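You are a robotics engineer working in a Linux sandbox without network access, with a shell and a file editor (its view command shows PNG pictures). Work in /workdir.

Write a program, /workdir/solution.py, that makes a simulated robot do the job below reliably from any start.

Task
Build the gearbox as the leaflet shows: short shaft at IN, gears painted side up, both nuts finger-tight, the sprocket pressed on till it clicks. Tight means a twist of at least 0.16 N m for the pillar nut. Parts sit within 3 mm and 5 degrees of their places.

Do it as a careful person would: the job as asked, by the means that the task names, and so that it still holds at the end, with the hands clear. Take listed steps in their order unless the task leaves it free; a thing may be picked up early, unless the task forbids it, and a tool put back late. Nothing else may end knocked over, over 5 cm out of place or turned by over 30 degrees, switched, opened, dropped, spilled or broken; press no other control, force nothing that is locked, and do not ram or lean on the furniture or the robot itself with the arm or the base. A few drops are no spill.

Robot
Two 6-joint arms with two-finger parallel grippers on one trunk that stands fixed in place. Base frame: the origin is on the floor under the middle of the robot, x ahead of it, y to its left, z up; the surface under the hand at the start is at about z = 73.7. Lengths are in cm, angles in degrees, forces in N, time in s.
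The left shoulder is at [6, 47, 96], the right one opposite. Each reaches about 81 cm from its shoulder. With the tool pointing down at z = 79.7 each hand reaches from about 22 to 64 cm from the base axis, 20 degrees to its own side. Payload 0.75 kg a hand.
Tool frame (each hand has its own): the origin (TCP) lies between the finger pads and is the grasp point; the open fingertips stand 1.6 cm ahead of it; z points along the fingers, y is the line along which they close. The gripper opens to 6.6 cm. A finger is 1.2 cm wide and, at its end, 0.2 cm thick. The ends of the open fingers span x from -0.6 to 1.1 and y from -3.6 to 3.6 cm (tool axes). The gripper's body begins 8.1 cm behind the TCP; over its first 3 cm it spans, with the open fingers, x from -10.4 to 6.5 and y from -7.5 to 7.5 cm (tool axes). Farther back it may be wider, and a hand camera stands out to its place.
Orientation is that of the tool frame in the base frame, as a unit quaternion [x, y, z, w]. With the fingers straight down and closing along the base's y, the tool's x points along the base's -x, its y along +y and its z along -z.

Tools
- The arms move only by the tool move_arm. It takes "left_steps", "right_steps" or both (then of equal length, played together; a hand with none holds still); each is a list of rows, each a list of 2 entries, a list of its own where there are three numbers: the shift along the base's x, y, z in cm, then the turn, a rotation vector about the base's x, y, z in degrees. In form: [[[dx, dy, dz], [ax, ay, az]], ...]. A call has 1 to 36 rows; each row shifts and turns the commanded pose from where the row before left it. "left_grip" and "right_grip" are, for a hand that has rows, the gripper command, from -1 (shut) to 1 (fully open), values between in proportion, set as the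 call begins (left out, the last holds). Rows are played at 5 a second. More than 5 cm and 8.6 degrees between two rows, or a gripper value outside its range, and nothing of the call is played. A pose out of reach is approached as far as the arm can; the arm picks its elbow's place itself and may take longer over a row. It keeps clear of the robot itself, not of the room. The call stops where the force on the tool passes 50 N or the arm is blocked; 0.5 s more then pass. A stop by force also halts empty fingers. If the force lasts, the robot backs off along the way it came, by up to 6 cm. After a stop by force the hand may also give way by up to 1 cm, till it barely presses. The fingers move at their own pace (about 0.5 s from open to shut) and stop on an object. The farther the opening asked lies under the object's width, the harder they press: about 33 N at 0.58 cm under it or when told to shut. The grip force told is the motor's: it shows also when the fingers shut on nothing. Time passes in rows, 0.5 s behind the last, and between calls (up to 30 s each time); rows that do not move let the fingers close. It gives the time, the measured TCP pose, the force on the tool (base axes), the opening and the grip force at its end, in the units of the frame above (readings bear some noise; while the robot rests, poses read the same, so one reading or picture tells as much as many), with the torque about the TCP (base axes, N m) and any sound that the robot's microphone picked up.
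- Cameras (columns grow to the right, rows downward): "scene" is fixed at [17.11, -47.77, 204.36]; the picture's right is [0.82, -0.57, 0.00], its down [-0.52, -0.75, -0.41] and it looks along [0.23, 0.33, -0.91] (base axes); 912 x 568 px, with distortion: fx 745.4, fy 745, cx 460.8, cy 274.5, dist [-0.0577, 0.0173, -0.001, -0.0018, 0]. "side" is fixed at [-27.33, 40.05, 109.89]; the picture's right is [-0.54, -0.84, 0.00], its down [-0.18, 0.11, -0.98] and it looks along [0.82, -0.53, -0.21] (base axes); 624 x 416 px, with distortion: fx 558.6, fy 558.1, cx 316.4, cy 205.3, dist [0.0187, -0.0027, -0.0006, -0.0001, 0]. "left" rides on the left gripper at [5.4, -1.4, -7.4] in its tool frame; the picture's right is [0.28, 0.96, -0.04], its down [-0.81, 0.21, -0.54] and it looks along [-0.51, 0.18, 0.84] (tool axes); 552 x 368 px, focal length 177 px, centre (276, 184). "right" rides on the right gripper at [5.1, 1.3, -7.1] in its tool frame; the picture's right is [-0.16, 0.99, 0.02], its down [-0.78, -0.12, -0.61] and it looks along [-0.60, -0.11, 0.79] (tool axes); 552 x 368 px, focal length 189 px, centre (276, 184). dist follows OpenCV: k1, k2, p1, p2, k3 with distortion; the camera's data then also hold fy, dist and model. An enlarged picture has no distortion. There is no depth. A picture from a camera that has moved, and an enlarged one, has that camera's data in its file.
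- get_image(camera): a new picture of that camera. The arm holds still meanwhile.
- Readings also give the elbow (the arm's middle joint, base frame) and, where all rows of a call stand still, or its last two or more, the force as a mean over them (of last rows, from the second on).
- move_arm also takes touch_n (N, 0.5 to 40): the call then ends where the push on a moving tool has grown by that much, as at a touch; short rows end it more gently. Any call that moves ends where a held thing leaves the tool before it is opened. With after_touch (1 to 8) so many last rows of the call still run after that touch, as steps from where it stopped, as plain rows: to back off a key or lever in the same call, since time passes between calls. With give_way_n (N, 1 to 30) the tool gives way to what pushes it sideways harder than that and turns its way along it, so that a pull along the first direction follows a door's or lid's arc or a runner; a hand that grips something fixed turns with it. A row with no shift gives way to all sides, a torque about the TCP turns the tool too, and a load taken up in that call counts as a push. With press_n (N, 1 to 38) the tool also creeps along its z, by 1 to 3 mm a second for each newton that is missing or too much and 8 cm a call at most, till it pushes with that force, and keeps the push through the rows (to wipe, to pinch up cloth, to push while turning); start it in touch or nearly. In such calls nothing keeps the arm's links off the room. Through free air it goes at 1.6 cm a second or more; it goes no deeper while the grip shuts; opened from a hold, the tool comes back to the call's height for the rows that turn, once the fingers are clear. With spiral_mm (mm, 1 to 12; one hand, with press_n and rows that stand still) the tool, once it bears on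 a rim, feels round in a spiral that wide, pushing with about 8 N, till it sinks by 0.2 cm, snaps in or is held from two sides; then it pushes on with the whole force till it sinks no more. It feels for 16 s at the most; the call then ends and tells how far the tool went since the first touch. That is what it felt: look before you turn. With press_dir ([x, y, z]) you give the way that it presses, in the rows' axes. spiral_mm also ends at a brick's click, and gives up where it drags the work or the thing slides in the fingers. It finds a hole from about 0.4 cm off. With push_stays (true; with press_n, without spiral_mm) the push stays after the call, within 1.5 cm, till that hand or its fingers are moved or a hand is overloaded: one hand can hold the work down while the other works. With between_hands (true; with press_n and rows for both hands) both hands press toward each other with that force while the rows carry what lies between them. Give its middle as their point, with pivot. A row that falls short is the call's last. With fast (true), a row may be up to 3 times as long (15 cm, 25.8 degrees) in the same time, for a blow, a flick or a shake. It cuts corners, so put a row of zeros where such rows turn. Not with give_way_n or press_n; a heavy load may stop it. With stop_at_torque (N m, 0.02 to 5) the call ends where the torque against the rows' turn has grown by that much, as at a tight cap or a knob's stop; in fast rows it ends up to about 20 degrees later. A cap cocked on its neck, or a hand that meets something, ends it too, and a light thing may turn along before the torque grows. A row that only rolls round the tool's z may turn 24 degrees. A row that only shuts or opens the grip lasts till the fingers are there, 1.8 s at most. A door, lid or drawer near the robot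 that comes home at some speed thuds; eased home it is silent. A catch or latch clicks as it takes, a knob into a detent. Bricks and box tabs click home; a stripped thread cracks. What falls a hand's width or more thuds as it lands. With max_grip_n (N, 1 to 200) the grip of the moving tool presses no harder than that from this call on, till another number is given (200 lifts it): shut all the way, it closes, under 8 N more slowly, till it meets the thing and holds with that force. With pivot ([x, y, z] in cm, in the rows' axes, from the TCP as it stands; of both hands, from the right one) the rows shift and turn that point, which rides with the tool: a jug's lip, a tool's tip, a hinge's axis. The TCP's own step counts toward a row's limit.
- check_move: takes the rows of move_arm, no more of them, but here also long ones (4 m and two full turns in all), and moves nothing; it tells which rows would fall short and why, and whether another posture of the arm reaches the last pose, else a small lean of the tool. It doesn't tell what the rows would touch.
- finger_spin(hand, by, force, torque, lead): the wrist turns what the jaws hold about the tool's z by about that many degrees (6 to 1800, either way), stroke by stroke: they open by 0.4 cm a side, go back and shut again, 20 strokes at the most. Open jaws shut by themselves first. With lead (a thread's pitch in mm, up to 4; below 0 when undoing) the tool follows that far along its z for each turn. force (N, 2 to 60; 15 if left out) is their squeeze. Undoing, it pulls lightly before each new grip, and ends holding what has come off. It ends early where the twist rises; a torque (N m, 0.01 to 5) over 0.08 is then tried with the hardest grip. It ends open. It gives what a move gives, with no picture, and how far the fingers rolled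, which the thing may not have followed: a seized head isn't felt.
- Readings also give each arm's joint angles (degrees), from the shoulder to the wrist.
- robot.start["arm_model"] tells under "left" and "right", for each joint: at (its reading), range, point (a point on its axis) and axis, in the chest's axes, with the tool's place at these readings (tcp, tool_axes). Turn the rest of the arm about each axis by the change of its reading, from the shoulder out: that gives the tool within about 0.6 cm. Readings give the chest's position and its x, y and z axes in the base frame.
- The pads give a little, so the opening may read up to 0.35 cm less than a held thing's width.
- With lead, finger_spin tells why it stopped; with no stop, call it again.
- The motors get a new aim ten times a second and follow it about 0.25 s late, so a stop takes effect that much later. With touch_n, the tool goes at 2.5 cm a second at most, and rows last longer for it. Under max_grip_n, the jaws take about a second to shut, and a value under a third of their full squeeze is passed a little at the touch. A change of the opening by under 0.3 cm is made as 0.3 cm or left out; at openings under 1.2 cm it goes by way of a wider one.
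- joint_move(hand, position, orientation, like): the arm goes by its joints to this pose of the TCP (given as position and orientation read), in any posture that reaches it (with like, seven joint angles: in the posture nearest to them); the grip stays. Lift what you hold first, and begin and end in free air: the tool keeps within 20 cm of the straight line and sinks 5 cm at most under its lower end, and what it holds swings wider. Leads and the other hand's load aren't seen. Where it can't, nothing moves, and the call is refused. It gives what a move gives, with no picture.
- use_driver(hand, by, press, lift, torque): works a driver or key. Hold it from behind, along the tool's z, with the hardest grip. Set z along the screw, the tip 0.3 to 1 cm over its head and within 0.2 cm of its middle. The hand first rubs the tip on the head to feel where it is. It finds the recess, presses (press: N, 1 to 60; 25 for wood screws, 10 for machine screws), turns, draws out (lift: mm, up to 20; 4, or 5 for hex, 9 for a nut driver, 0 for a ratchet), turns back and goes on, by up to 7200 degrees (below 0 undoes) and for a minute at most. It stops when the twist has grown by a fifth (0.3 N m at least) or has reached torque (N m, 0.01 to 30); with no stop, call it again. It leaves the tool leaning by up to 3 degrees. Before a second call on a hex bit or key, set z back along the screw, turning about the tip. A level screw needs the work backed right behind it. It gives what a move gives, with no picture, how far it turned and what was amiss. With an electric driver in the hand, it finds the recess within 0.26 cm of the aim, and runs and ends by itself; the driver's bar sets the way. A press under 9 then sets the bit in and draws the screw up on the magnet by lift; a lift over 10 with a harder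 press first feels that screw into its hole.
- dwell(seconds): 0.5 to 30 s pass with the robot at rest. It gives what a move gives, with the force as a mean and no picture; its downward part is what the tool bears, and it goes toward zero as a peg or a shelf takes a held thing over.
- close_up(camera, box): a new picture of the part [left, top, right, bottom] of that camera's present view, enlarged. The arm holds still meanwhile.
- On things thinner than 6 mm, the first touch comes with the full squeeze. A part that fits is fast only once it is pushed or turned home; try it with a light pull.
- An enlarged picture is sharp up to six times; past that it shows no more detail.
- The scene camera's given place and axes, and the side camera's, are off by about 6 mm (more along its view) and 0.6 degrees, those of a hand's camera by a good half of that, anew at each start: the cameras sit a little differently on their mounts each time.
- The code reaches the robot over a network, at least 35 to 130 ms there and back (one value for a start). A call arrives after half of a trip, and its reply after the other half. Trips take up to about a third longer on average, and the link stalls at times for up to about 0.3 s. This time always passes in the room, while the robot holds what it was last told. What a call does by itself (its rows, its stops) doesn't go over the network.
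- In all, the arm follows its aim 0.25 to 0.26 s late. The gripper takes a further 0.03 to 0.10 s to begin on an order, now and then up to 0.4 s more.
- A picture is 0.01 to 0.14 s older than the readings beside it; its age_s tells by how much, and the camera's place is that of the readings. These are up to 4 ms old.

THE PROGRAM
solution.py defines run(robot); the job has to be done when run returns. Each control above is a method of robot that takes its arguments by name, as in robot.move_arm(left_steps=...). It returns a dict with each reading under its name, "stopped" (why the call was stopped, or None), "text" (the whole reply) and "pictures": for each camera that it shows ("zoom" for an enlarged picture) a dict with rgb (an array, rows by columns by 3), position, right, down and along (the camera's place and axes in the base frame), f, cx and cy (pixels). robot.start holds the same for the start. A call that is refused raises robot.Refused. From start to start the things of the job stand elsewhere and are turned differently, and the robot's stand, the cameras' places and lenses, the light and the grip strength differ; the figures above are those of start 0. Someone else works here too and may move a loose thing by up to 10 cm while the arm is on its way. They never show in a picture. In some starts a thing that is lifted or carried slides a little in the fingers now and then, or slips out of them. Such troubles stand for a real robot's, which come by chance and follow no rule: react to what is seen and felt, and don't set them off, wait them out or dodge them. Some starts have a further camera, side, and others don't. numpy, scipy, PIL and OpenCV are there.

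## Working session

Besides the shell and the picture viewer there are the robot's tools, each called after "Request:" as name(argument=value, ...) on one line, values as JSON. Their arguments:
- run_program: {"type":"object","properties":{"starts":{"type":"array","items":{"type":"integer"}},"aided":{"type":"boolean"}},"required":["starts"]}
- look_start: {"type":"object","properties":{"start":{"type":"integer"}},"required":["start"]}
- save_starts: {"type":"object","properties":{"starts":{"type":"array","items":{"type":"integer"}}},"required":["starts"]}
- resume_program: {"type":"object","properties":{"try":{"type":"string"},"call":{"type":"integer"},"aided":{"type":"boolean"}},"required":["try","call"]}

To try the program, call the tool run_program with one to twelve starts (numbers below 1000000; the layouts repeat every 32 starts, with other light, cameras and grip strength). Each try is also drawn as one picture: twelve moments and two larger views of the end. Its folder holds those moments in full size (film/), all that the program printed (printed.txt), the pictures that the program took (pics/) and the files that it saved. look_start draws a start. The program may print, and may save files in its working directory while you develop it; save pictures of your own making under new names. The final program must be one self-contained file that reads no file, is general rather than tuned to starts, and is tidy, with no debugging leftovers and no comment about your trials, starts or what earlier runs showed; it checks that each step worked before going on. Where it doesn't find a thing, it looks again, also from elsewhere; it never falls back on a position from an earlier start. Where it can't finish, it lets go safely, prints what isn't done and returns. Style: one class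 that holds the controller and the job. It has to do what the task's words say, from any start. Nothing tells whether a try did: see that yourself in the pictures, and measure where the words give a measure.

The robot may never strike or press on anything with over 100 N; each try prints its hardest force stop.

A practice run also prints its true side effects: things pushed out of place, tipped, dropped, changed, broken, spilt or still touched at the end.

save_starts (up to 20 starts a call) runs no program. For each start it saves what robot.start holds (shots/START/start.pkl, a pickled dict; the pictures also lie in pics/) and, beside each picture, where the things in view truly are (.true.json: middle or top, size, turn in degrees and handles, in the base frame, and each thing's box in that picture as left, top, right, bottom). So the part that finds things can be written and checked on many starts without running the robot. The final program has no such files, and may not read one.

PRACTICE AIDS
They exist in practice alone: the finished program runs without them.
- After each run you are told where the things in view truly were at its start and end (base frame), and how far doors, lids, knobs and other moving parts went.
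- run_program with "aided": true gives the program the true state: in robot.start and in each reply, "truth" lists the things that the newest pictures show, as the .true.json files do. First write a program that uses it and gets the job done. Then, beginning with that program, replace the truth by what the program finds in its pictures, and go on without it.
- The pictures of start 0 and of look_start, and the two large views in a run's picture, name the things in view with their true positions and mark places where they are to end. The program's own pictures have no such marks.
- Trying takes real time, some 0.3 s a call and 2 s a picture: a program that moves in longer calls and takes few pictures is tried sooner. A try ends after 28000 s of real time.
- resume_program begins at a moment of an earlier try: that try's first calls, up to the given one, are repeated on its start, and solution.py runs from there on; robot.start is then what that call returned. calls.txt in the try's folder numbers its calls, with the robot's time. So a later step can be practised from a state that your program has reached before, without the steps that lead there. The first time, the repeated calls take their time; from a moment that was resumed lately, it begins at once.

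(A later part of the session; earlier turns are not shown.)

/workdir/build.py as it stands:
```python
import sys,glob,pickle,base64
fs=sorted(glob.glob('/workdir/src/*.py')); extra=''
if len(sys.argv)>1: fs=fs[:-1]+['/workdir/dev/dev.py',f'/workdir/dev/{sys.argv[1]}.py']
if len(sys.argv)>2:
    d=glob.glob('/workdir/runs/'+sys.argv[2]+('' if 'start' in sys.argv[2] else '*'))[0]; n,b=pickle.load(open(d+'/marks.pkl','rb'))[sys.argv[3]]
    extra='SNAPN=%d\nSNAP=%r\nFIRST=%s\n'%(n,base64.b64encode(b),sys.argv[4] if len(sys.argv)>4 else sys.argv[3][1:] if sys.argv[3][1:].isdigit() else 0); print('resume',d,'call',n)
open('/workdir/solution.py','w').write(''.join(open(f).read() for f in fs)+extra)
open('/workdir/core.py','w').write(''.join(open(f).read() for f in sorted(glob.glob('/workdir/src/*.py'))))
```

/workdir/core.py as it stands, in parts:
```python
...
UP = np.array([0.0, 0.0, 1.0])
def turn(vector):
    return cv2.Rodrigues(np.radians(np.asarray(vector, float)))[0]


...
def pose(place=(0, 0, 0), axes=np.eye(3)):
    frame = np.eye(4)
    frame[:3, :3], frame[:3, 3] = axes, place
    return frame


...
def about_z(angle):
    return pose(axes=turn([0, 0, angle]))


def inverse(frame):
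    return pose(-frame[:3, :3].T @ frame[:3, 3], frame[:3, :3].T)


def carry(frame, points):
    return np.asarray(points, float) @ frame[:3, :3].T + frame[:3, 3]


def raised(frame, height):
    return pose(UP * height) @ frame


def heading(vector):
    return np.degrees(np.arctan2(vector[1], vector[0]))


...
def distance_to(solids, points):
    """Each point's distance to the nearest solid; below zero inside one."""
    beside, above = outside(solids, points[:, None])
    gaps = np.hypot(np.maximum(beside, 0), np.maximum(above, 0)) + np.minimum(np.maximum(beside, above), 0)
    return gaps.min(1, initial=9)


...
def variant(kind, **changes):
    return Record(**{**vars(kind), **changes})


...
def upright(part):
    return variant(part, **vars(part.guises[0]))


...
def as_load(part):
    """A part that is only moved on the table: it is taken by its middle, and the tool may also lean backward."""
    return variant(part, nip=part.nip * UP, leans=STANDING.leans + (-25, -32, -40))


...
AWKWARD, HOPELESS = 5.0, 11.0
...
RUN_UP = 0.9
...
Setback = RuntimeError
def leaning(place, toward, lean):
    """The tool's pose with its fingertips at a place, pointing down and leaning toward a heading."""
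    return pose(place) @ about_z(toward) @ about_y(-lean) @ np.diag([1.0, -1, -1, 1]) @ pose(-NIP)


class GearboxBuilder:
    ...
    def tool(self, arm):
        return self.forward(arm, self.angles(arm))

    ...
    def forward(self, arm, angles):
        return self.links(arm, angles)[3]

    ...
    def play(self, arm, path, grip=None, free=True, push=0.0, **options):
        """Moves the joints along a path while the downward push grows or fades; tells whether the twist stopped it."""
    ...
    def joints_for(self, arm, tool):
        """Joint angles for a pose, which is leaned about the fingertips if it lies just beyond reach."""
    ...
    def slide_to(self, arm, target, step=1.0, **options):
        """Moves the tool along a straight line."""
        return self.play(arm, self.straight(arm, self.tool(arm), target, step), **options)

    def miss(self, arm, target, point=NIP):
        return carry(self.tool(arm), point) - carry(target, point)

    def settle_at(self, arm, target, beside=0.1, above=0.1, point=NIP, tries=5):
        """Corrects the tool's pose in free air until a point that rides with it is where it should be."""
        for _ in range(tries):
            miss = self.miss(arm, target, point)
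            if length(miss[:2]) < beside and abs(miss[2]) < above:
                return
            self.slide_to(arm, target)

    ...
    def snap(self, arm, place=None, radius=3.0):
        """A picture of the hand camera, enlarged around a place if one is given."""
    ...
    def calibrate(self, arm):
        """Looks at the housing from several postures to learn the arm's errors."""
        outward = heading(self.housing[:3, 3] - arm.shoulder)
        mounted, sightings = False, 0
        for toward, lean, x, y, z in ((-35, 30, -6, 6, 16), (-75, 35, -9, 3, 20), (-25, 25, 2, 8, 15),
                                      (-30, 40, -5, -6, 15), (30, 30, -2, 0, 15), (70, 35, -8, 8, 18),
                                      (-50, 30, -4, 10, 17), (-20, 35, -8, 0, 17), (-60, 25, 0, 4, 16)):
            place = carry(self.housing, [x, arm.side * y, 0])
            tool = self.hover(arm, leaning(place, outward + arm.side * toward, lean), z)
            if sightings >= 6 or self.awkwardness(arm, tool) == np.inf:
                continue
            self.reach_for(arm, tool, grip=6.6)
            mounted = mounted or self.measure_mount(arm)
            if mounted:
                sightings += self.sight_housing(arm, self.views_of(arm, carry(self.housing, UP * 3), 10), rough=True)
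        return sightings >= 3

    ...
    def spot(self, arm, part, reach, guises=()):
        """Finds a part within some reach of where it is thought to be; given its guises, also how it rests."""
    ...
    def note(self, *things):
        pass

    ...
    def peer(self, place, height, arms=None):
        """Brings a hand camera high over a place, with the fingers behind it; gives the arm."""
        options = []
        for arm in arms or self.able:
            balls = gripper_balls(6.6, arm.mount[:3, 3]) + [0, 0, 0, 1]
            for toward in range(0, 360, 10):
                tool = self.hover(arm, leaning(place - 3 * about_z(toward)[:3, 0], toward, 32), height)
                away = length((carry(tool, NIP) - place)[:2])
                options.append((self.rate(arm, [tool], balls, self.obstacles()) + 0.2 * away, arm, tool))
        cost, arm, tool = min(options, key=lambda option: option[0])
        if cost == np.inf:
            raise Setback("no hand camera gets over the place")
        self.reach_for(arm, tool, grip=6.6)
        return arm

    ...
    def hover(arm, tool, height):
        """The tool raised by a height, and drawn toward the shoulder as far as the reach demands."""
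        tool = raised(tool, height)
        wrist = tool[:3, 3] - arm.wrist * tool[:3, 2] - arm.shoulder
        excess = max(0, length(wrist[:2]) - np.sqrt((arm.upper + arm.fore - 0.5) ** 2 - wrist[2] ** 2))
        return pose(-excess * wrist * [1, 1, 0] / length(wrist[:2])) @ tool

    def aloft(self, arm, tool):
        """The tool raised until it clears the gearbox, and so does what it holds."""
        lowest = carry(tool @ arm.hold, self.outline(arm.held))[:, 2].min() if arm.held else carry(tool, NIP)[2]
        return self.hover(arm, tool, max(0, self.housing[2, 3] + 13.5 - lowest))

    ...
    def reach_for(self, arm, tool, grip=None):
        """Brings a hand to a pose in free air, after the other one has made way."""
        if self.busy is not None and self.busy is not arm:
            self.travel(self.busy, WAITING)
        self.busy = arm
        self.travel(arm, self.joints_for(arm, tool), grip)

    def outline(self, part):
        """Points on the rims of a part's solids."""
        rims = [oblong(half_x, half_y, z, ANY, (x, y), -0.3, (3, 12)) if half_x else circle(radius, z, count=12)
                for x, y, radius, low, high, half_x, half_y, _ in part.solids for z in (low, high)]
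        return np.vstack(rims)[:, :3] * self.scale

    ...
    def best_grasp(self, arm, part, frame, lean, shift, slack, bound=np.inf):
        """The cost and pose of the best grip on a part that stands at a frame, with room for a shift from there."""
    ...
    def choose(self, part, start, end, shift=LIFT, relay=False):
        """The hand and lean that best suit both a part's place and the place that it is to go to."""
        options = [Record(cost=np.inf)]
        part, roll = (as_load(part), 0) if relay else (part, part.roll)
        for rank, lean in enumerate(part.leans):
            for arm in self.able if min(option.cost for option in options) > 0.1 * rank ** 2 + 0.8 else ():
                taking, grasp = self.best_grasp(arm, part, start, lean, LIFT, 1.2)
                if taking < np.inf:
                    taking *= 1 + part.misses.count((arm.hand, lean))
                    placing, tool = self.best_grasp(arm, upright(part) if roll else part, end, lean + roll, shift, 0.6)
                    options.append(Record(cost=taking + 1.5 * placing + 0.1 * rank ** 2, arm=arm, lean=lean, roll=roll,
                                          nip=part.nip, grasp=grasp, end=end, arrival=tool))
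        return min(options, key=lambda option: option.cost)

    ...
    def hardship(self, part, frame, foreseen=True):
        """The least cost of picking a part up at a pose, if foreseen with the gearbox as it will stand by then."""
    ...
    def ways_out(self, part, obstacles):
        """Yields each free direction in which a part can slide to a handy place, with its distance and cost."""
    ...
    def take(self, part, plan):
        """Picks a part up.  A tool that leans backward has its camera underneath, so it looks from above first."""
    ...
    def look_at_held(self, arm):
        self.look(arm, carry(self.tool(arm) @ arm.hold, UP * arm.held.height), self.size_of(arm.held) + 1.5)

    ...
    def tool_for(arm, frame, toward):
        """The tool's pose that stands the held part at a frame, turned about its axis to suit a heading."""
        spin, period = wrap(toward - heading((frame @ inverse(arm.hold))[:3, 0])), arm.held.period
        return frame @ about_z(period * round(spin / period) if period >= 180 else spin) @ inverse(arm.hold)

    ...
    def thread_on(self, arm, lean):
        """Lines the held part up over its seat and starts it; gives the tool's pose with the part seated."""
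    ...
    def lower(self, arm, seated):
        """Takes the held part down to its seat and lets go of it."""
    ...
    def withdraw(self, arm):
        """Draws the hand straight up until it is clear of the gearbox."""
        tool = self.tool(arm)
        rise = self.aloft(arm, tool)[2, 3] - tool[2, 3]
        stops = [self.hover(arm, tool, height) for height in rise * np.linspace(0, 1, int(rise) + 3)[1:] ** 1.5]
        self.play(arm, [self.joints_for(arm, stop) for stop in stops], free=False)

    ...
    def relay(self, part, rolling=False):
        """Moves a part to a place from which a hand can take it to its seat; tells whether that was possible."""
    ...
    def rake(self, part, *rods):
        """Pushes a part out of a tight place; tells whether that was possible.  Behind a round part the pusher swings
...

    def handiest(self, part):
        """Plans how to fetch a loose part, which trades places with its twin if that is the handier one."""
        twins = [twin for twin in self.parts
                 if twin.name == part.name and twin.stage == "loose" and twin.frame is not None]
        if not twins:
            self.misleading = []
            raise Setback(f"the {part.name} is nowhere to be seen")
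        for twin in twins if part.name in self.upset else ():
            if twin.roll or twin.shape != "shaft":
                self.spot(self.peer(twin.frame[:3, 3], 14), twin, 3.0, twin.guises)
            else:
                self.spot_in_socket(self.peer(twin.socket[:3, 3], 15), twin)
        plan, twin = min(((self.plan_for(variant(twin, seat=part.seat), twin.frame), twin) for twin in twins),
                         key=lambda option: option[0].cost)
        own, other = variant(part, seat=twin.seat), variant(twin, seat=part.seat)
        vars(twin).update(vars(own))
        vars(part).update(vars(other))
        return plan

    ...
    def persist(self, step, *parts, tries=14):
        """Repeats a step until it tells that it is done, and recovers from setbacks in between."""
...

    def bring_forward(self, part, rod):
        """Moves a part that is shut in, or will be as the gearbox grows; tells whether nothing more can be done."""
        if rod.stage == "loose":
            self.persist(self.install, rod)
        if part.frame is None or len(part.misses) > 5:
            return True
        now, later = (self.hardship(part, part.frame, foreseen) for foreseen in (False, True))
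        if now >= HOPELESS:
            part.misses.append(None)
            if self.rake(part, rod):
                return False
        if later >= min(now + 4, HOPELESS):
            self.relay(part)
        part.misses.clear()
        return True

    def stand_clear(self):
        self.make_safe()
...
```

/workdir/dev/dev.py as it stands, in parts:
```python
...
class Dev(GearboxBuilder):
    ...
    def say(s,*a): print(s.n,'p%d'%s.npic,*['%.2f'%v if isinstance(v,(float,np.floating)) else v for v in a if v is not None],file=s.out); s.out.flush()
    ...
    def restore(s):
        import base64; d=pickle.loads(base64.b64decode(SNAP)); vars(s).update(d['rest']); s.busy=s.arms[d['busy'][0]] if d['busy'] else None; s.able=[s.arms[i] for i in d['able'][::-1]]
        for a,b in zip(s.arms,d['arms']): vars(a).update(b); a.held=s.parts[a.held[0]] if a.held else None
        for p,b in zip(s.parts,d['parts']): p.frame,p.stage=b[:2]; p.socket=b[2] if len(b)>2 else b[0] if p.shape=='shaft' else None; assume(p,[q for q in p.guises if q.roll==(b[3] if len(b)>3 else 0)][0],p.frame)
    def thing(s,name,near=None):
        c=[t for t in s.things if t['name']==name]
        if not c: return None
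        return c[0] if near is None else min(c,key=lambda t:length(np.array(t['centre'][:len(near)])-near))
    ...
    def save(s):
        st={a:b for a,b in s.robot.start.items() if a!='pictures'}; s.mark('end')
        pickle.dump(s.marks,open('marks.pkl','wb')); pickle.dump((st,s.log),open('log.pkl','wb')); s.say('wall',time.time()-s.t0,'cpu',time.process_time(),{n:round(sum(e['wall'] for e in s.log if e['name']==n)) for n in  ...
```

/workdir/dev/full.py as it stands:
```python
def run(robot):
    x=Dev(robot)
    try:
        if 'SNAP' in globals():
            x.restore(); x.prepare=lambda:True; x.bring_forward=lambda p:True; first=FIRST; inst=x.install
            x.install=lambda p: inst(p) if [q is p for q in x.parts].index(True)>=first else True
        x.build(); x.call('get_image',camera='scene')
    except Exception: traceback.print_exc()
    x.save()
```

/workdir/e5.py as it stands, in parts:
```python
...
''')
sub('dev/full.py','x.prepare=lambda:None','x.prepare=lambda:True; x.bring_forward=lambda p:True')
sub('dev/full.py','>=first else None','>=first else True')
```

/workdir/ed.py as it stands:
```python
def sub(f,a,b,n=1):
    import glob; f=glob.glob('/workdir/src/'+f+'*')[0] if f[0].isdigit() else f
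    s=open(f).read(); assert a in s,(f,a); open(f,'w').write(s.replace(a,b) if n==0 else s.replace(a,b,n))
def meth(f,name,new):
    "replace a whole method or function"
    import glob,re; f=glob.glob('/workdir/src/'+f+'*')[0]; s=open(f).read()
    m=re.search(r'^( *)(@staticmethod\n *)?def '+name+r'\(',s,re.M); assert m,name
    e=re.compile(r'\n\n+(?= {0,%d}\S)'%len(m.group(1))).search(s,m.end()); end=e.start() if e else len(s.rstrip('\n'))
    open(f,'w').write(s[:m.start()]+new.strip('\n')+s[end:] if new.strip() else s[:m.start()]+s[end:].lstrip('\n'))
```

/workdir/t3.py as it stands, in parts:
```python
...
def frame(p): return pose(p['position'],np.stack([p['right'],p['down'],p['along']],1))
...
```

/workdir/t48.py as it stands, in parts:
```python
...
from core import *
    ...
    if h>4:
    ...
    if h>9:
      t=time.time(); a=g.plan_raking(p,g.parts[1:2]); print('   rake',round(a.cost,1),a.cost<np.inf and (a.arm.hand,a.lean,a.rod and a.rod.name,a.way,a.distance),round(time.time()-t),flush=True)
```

```bash
cd /workdir && grep -n -A14 "def gets_shut_in" tmp/src_v6/*.py; grep -n -B3 -A3 "gets_shut_in" tmp/src_v6/70*; grep -h -A8 "relay" runs/027*14/out.txt | grep -v -E "housing (left|right)|learn|travel"| cut -c1-160; grep -h -E "refine" runs/027*14/out.txt | head -3; cat t49.py
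```

```text
tmp/src_v6/70_job.py:153:    def gets_shut_in(self, part):
tmp/src_v6/70_job.py-154-        """Whether the gearbox, as it will stand at a part's turn, makes that part much harder to reach."""
tmp/src_v6/70_job.py-155-        if part.shape == "shaft" or part.frame is None or length((part.frame - self.housing)[:2, 3]) > 16:
tmp/src_v6/70_job.py-156-            return False
tmp/src_v6/70_job.py-157-        earlier = self.parts[:[each is part for each in self.parts].index(True)]
tmp/src_v6/70_job.py-158-        self.fixtures.append(np.vstack([set_up(each.solids, self.seat_of(each), self.scale) for each in earlier]))
tmp/src_v6/70_job.py-159-        excess = self.choose(part, part.frame, part.frame, 3.0, relay=True).cost - 2 * AWKWARD
tmp/src_v6/70_job.py-160-        self.fixtures.pop()
tmp/src_v6/70_job.py-161-        return excess > 0 and excess > self.choose(part, part.frame, part.frame, 3.0, relay=True).cost
tmp/src_v6/70_job.py-162-
tmp/src_v6/70_job.py-163-    def bring_forward(self, part):
tmp/src_v6/70_job.py-164-        """Moves a part to the front if the growing gearbox would shut it in."""
tmp/src_v6/70_job.py-165-        if len(part.misses) < 5 and self.gets_shut_in(part):
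tmp/src_v6/70_job.py-166-            self.relay(part)
tmp/src_v6/70_job.py-167-        return True
150-        self.survey(views)
151-        return True
152-
153:    def gets_shut_in(self, part):
154-        """Whether the gearbox, as it will stand at a part's turn, makes that part much harder to reach."""
155-        if part.shape == "shaft" or part.frame is None or length((part.frame - self.housing)[:2, 3]) > 16:
156-            return False
--
162-
163-    def bring_forward(self, part):
164-        """Moves a part to the front if the growing gearbox would shut it in."""
165:        if len(part.misses) < 5 and self.gets_shut_in(part):
166-            self.relay(part)
167-        return True
168-
70 p46 relay nut left -25 0 46.2 [31.1  -4.84 74.09]
73 p48 spot nut 0 0.94 1.00 97 [59.15  5.21 74.12] [-0.14 -0.04  0.03]
73 p48 refine 23.75 -24 [ 0.27 -0.13  1.  ] 0.80
80 p48 at grasp [ 0.13 -0.01  0.1 ] [-0.   -0.33  0.05  0.05  0.04 -0.07]
81 p48 gripped 1.32 1.46
73 p48 refine 23.75 -24 [ 0.27 -0.13  1.  ] 0.80
import dl,core,numpy as np,sys,time,pickle
from core import *
r,g=dl.world(sys.argv[1],sys.argv[2]); t=time.time()
for q in g.parts[:2]: q.frame,q.stage=g.seat_of(q),'fitted'
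print([(p.name,*(inverse(g.housing)@p.frame)[:2,3].round(1).tolist()) for p in g.parts[2:] if (inverse(g.housing)@p.frame)[0,3]>0])
p=max(g.parts[11:13],key=lambda p:p.frame[0,3])
for x in (11,9,7.3):
    print(x,*['%2.0f'%g.hardship(p,g.housing@pose((x,y,0))) for y in range(16,-17,-2)])
print(time.time()-t)
```

```bash
cd /workdir && cat > dev/rake2.py <<'E'
def run(robot):
    x=Dev(robot)
    try:
        x.restore(); x.novelty=lambda *a:0.7; nut=x.parts[12]; play=x.play; F=nut.frame
        def slow(arm,path,*a,**k):
            if len(path)<100: return play(arm,path,*a,**k)
            for i in range(0,140,5):
                play(arm,path[i:i+5],*a,**k); x.snap(arm,carry(x.tool(arm)@arm.hold,UP),4)
                H=inverse(x.housing); n=x.thing('pillar nut',F[:3,3]); s=x.thing('long shaft')
                x.say('STEP',i,'want',(H@x.forward(arm,path[i+4])@arm.hold)[:3,3],'is',(H@x.tool(arm)@arm.hold)[:3,3],'shaft',s and (carry(H,s['centre']),s['tilt']),'nut',n and (carry(H,n['centre']),n['tilt']))
            raise KeyError
        x.play=slow; x.rake(nut,x.parts[1])
    except Exception: pass
    x.save()
E
python3 build.py rake2 036_start14 shafts
```

```text
resume /workdir/runs/036_start14 call 223
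```

Request:
resume_program(try="036_start14", call=223, aided=true)

```text
start 14: the program ran to its end; ended at 519 s after 86 calls; force stops 0; side effects: gear output is still touched; gear input is still touched; picture: runs/037_start14/film.png
truly, at the start (base frame, cm): short shaft middle [63.6, 21.9, 78.7], turned -102.0 degrees; long shaft middle [62.4, 16.6, 79.5], turned -102.0 degrees; small red gear middle [52.6, 16.8, 74.9], turned -54.0 degrees; large red gear middle [44.7, -13.8, 74.9], turned 50.0 degrees; large yellow gear middle [49.7, -23.6, 74.9], turned -132.0 degrees; small yellow gear middle [59.2, -7.6, 74.9], turned -23.0 degrees; small blue gear middle [49.8, 25.0, 74.9], turned -107.0 degrees; large blue gear middle [30.6, -10.8, 74.9], turned 123.0 degrees; ball bearing middle [55.8, -30.1, 74.9], turned -77.0 degrees; ball bearing middle [42.3, -1.7, 74.9], turned -22.0 degrees; bearing plate middle [34.6, 6.3, 74.8], turned -108.0 degrees; pillar nut middle [36.3, 27.0, 74.9], turned 52.0 degrees; pillar nut middle [59.3, 4.7, 74.9], turned 33.0 degrees; chain sprocket middle [44.8, 10.1, 75.0], turned -118.0 degrees; oil pipe middle [29.2, -32.9, 77.7], turned -102.0 degrees; tappet bucket middle [38.3, -30.1, 75.6], turned -76.0 degrees
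truly, at the end (base frame, cm): short shaft middle [52.6, 4.6, 79.3], turned -134.0 degrees; long shaft middle [58.3, 1.7, 79.6], turned 80.0 degrees; small red gear middle [52.6, 16.8, 74.9], turned -54.0 degrees; large red gear middle [44.7, -13.8, 74.9], turned 50.0 degrees; large yellow gear middle [49.7, -23.6, 74.9], turned -132.0 degrees; small yellow gear middle [59.2, -7.6, 74.9], turned -23.0 degrees; small blue gear middle [49.8, 25.0, 74.9], turned -107.0 degrees; large blue gear middle [30.6, -10.8, 74.9], turned 123.0 degrees; ball bearing middle [55.8, -30.1, 74.9], turned -77.0 degrees; ball bearing middle [42.3, -1.7, 74.9], turned -22.0 degrees; bearing plate middle [34.6, 6.3, 74.8], turned -108.0 degrees; pillar nut middle [36.3, 27.0, 74.9], turned 52.0 degrees; pillar nut middle [60.3, -0.2, 74.9], turned -6.0 degrees; chain sprocket middle [44.8, 10.1, 75.0], turned -118.0 degrees; gearbox leaflet middle [78.9, 1.9, 88.2], turned -106.0 degrees; oil pipe middle [29.2, -32.9, 77.7], turned -102.0 degrees
```

```bash
cd /workdir && grep -E "STEP|rak|spot|REPLY" runs/037_start14/out.txt | sed 's/array//g' | cut -c1-200
```

```text
232 p5 spot nut 0 0.95 0.99 97 [59.13  5.17 74.11] [-0.12 -0.02  0.  ]
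232 p5 rake nut left 46 long shaft [-0.2  -0.98  0.  ] 14.00 24.52 [59.13  5.17 74.11]
235 p7 spot long shaft 0 0.61 0.41 115 [52.02  0.97 74.28] [ 0.35 -0.09 -0.78]
238 p9 spot long shaft 0 0.44 0.42 86 [51.64  1.06 74.93] [-0.38  0.09  0.65]
253 p13 raking [0.02 0.05 0.09]
255 p14 STEP 0 want [5.34 5.07 0.61] is [5.77 5.87 0.6 ] shaft (([6.05, 5.36, 5.6 ]), 2) nut (([6.73, 3.05, 0.8 ]), 0)
257 p15 STEP 5 want [6.12 5.39 0.61] is [6.   5.64 0.47] shaft (([6.31, 5.11, 5.5 ]), 1) nut (([6.73, 3.05, 0.8 ]), 0)
259 p16 STEP 10 want [7.61 4.66 0.61] is [7.43 4.74 0.45] shaft (([7.73, 4.18, 5.5 ]), 1) nut (([6.73, 3.05, 0.8 ]), 0)
261 p17 STEP 15 want [6.74 5.01 0.61] is [6.63 4.93 0.39] shaft (([6.96, 4.43, 5.5 ]), 1) nut (([6.73, 3.05, 0.8 ]), 0)
263 p18 STEP 20 want [5.32 4.24 0.61] is [6.19 5.65 0.73] shaft (([6.51, 5.15, 5.8 ]), 2) nut (([6.73, 3.05, 0.8 ]), 0)
265 p19 STEP 25 want [6.27 4.62 0.61] is [6.29 5.39 0.37] shaft (([6.66, 4.88, 5.4 ]), 1) nut (([6.73, 3.05, 0.8 ]), 0)
267 p20 STEP 30 want [7.63 3.84 0.61] is [7.47 3.97 0.34] shaft (([7.77, 3.47, 5.4 ]), 1) nut (([6.68, 2.84, 0.8 ]), 0)
269 p21 STEP 35 want [6.59 4.23 0.61] is [6.78 4.23 0.58] shaft (([7.1 , 3.74, 5.6 ]), 2) nut (([6.66, 2.42, 0.8 ]), 0)
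271 p22 STEP 40 want [5.31 3.43 0.61] is [6.76 4.14 1.04] shaft (([7.03, 3.62, 6.  ]), 3) nut (([6.68, 2.33, 0.8 ]), 0)
273 p23 STEP 45 want [6.43 3.83 0.61] is [6.35 3.89 0.57] shaft (([6.67, 3.35, 5.6 ]), 1) nut (([6.62, 2.11, 0.8 ]), 0)
275 p24 STEP 50 want [7.63 3.03 0.61] is [7.44 3.09 0.38] shaft (([7.76, 2.55, 5.4 ]), 1) nut (([6.66, 1.91, 0.8 ]), 0)
277 p25 STEP 55 want [6.43 3.43 0.61] is [6.4  3.43 0.44] shaft (([6.66, 2.93, 5.5 ]), 1) nut (([6.65, 1.5 , 0.8 ]), 0)
279 p26 STEP 60 want [5.31 2.63 0.61] is [5.47 2.69 0.59] shaft (([5.68, 2.22, 5.6 ]), 2) nut (([6.71, 1.21, 0.8 ]), 0)
281 p27 STEP 65 want [6.59 3.03 0.61] is [6.32 2.92 0.46] shaft (([6.56, 2.4 , 5.5 ]), 1) nut (([6.94, 1.05, 0.8 ]), 0)
283 p28 STEP 70 want [7.63 2.24 0.61] is [7.4  2.38 0.33] shaft (([7.7 , 1.82, 5.4 ]), 1) nut (([6.89, 0.84, 0.8 ]), 0)
285 p29 STEP 75 want [6.27 2.62 0.61] is [6.24 2.62 0.41] shaft (([6.53, 2.09, 5.4 ]), 1) nut (([6.79, 0.82, 0.8 ]), 0)
287 p30 STEP 80 want [5.32 1.85 0.61] is [5.36 1.94 0.57] shaft (([5.65, 1.4 , 5.6 ]), 2) nut (([6.81, 0.72, 0.8 ]), 0)
289 p31 STEP 85 want [6.75 2.21 0.61] is [6.47 2.13 0.38] shaft (([6.82, 1.64, 5.4 ]), 1) nut (([7.3 , 0.31, 0.8 ]), 0)
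291 p32 STEP 90 want [7.61 1.46 0.61] is [7.37 1.63 0.44] shaft (([7.65, 1.1 , 5.5 ]), 1) nut (([ 7.48, -0.06,  0.8 ]), 0)
293 p33 STEP 95 want [6.12 1.79 0.61] is [6.03 1.76 0.45] shaft (([6.3 , 1.23, 5.5 ]), 2) nut (([ 7.4 , -0.18,  0.8 ]), 0)
295 p34 STEP 100 want [5.34 1.08 0.61] is [5.45 1.15 0.59] shaft (([5.69, 0.69, 5.6 ]), 2) nut (([ 7.4 , -0.18,  0.8 ]), 0)
297 p35 STEP 105 want [6.89 1.37 0.61] is [6.58 1.23 0.37] shaft (([6.93, 0.64, 5.4 ]), 1) nut (([ 7.66, -0.43,  0.8 ]), 0)
299 p36 STEP 110 want [7.58 0.7  0.61] is [7.43 0.71 0.61] shaft (([7.64, 0.18, 5.6 ]), 2) nut (([ 8.29, -1.02,  0.8 ]), 0)
301 p37 STEP 115 want [5.98 0.94 0.61] is [5.98 0.97 0.51] shaft (([6.24, 0.5 , 5.5 ]), 2) nut (([ 8.29, -1.02,  0.8 ]), 0)
303 p38 STEP 120 want [5.38 0.32 0.61] is [5.66 0.83 0.59] shaft (([5.87, 0.32, 5.6 ]), 2) nut (([ 8.29, -1.02,  0.8 ]), 0)
305 p39 STEP 125 want [7.03 0.52 0.61] is [6.66 0.39 0.43] shaft (([ 6.97, -0.06,  5.4 ]), 1) nut (([ 8.29, -1.02,  0.8 ]), 0)
307 p40 STEP 130 want [ 7.54 -0.06  0.61] is [7.49 0.   0.34] shaft (([ 7.78, -0.51,  5.4 ]), 2) nut (([ 8.69, -1.45,  0.8 ]), 0)
309 p41 STEP 135 want [5.84 0.09 0.61] is [6.13 0.4  0.5 ] shaft (([ 6.36, -0.09,  5.5 ]), 2) nut (([ 8.71, -1.54,  0.8 ]), 0)
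```

```bash
cd /workdir && cat > /tmp/e.py <<'E'
import sys; sys.path.insert(0,'/workdir')
from ed import *
meth('60','rake','''
    def shove(self, part, plan, stroke):
        """Pushes a part on by a short stroke.  Behind a round part the pusher swings from side to side as far as
        there is room, so that the part can't slip past it."""
        arm, start = plan.arm, self.behind(part, plan.way)
        cost, tool = self.best_grasp(arm, plan.pusher, start, plan.lean, stroke * plan.way, 0.6)
        if cost > plan.cost + HOPELESS:
            raise Setback(f"the {part.name} can't be pushed on")
        self.reach_for(arm, self.aloft(arm, tool), grip=0)
        if arm.held:
            self.look_at_held(arm)
            tool = self.tool_for(arm, start, heading(tool[:3, 0]))
        self.slide_to(arm, raised(tool, 2), 1.5)
        self.settle_at(arm, raised(tool, 2), 0.15, 0.4)
        self.slide_to(arm, tool, 0.3, free=False)
        self.note("raking", self.miss(arm, tool), cost)
        spoke, sway = (part.frame - start)[:3, 3] * [1, 1, 0] - RUN_UP * plan.way, 60 * (part.period < 180)
        shifts = np.array([advance * plan.way + spoke - turn([0, 0, sway * np.sin(7 * advance)]) @ spoke
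                           for advance in np.arange(0, RUN_UP + stroke, 0.05 if sway else 0.2)])
        shifts = [0 * UP, *shifts[distance_to(self.obstacles(part), start[:3, 3] + shifts) > 0.55]]
        shifts += [shifts[-1] - back * plan.way for back in (0.3, 0.6)]
        self.play(arm, [self.joints_for(arm, pose(shift) @ tool) for shift in shifts], free=False)
        self.note("raked", self.miss(arm, pose(shifts[-1]) @ tool))
        part.frame = pose(stroke * plan.way) @ part.frame
        self.withdraw(arm)

    def rake(self, part, *rods):
        """Pushes a part out of a tight place, with a look after each stroke; tells whether that was possible."""
        self.spot(self.peer(part.frame[:3, 3], 14), part, 2.0)
        plan, origin = self.plan_raking(part, rods), part.frame[:3, 3]
        if plan.cost == np.inf:
            return False
        self.note("rake", part.name, plan.arm.hand, plan.lean, plan.pusher.name, plan.way, plan.distance, plan.cost, part.frame[:3, 3])
        if plan.pusher.stage == "fitted":
            plan.pusher.socket = plan.pusher.frame
            self.take(plan.pusher, plan)
        try:
            for _ in range(int(plan.distance / 2) + 2):
                rest = plan.distance - (part.frame[:3, 3] - origin) @ plan.way
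                if rest > 0.5:
                    self.shove(part, plan, min(rest, 3))
                    self.spot(self.peer(part.frame[:3, 3], 14, [plan.arm]), part, 3.0, part.guises)
        finally:
            if plan.arm.held:
                self.withdraw(plan.arm)
                self.lower(plan.arm, self.thread_on(plan.arm, plan.lean))
                self.persist(self.install, plan.pusher)
        return True
''')
meth('50','plan_raking','''
    def behind(self, part, way):
        """Where a pusher sets out from to push a part some way."""
        start = pose(-((self.outline(part) @ part.frame[:3, :3].T @ way).max() + 0.6 + RUN_UP) * way) @ part.frame
        return raised(start, self.housing[2, 3] + 0.6 - start[2, 3])

    def plan_raking(self, part, rods):
        """How best to push a part to a handy place: with the shut fingertips, or else with the foot of a rod."""
        tips, plans = variant(part, width=0.2, nip=UP * -0.1, period=0, roll=0), [Record(cost=np.inf)]
        obstacles = np.vstack([self.obstacles(part), self.clutter])
        for way, distance, cost in sorted(self.ways_out(part, obstacles), key=lambda option: option[2]):
            start = self.behind(part, way)
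            for pusher, effort in [(as_load(variant(tips, frame=start)), cost)] + [(rod, cost + 6) for rod in rods]:
                if distance_to(obstacles, start[None, :3, 3])[0] > 0.6 and effort < min(plan.cost for plan in plans):
                    plan = self.choose(pusher, pusher.frame, start, distance * way)
                    plans.append(variant(plan, cost=plan.cost + effort, pusher=pusher, way=way, distance=distance))
        return min(plans, key=lambda plan: plan.cost)
''')
sub('50','''placing, tool = self.best_grasp(arm, upright(part) if roll else part, end, lean + roll, shift, 0.6)''','''placing = self.best_grasp(arm, upright(part) if roll else part, end, lean + roll, shift, 0.6)[0]''')
sub('50',', arrival=tool))','))')
sub('47','''                tool = self.hover(arm, leaning(place - 3 * about_z(toward)[:3, 0], toward, 32), height)
''','''                tool = leaning(place - (7 if arm.held else 3) * about_z(toward)[:3, 0], toward, 32)
                tool = self.aloft(arm, tool) if arm.held else self.hover(arm, tool, height)
''')
sub('47','''        self.reach_for(arm, tool, grip=6.6)
        return arm''','''        self.reach_for(arm, tool, grip=None if arm.held else 6.6)
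        return arm''')
meth('70','bring_forward','''
    def bring_forward(self, part, rod):
        """Moves a part or its twin if it is shut in, or will be as the gearbox grows; tells whether nothing more can
        be done.  The rod, which it may borrow, is fitted anew if it has slipped."""
        if rod.stage == "loose":
            self.persist(self.install, rod)
        for twin in self.twins_of(part) if len(part.misses) < 6 else ():
            now, later = (self.hardship(twin, twin.frame, foreseen) for foreseen in (False, True))
            if now >= HOPELESS:
                part.misses.append(None)
                if self.rake(twin, rod):
                    return False
            if later >= min(now + 4, HOPELESS):
                self.relay(twin)
        part.misses.clear()
        return True
''')
sub('70','''    def handiest(self, part):
        """Plans how to fetch a loose part, which trades places with its twin if that is the handier one."""
        twins = [twin for twin in self.parts
                 if twin.name == part.name and twin.stage == "loose" and twin.frame is not None]
''','''    def twins_of(self, part):
        """The loose parts of a part's kind whose places are known."""
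        return [twin for twin in self.parts
                if twin.name == part.name and twin.stage == "loose" and twin.frame is not None]

    def handiest(self, part):
        """Plans how to fetch a loose part, which trades places with its twin if that is the handier one."""
        twins = self.twins_of(part)
''')
sub('dev/full.py','lambda p:True; first','lambda *p:True; x.novelty=lambda *a:0.7; first')
E
python3 /tmp/e.py && python3 build.py full && (python3 t48.py 0 & python3 t48.py 1; wait)
```

```text
15 large yellow gear [10.  7.] 7 7 1
14 nut [7. 4.] 11 11 1
19 nut [  2. -24.] 9 9 12
29 plate [-19.   3.] 11 11 1Traceback (most recent call last):
  File "/workdir/t48.py", line 13, in <module>
    t=time.time(); a=g.plan_raking(p,g.parts[1:2]); print('   rake',round(a.cost,1),a.cost<np.inf and (a.arm.hand,a.lean,a.rod and a.rod.name,a.way,a.distance),round(time.time()-t),flush=True)
                                                                                                                         ^^^^^
AttributeError: 'types.SimpleNamespace' object has no attribute 'rod'
Traceback (most recent call last):
  File "/workdir/t48.py", line 13, in <module>
    t=time.time(); a=g.plan_raking(p,g.parts[1:2]); print('   rake',round(a.cost,1),a.cost<np.inf and (a.arm.hand,a.lean,a.rod and a.rod.name,a.way,a.distance),round(time.time()-t),flush=True)
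                                                                                                                         ^^^^^
AttributeError: 'types.SimpleNamespace' object has no attribute 'rod'
```

```bash
cd /workdir && sed -i 's/a.rod and a.rod.name/a.pusher.name/' t48.py && cat > /tmp/e.py <<'E'
import sys; sys.path.insert(0,'/workdir')
from ed import *
meth('70','bring_forward','''
    def bring_forward(self, part, rod):
        """Moves a part or its twin if it is shut in, or will be as the gearbox grows; tells whether nothing more can
        be done.  The rod, which it may borrow, is fitted anew if it has slipped."""
        if rod.stage == "loose":
            self.persist(self.install, rod)
        part.misses.append(None)
        for twin in self.twins_of(part) if part.misses.count(None) < 7 else ():
            now, later = (self.hardship(twin, twin.frame, foreseen) for foreseen in (False, True))
            if now >= HOPELESS and self.rake(twin, rod):
                return False
            if later >= min(now + 4, HOPELESS):
                self.relay(twin)
        part.misses.clear()
        return True
''')
E
python3 /tmp/e.py && python3 build.py full && (python3 t48.py 0 & python3 t48.py 1; wait)
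```

```text
15 large yellow gear [10.  7.] 7 7 1
14 nut [7. 4.] 11 11 1
19 nut [  2. -24.] 9 9 9
29 plate [-19.   3.] 11 11 1
   rake 2.7 ('right', 30, 'plate', array([ 0.97, -0.26, -0.  ]), np.float64(2.0)) 0
   rake 25.3 ('left', 46, 'long shaft', array([-0.2 , -0.98, -0.  ]), np.float64(14.0)) 22
26 nut [ 8. -4.] 11 11 1
   rake 16.9 ('right', 40, 'long shaft', array([ 0.16, -0.99,  0.  ]), np.float64(6.5)) 17
```

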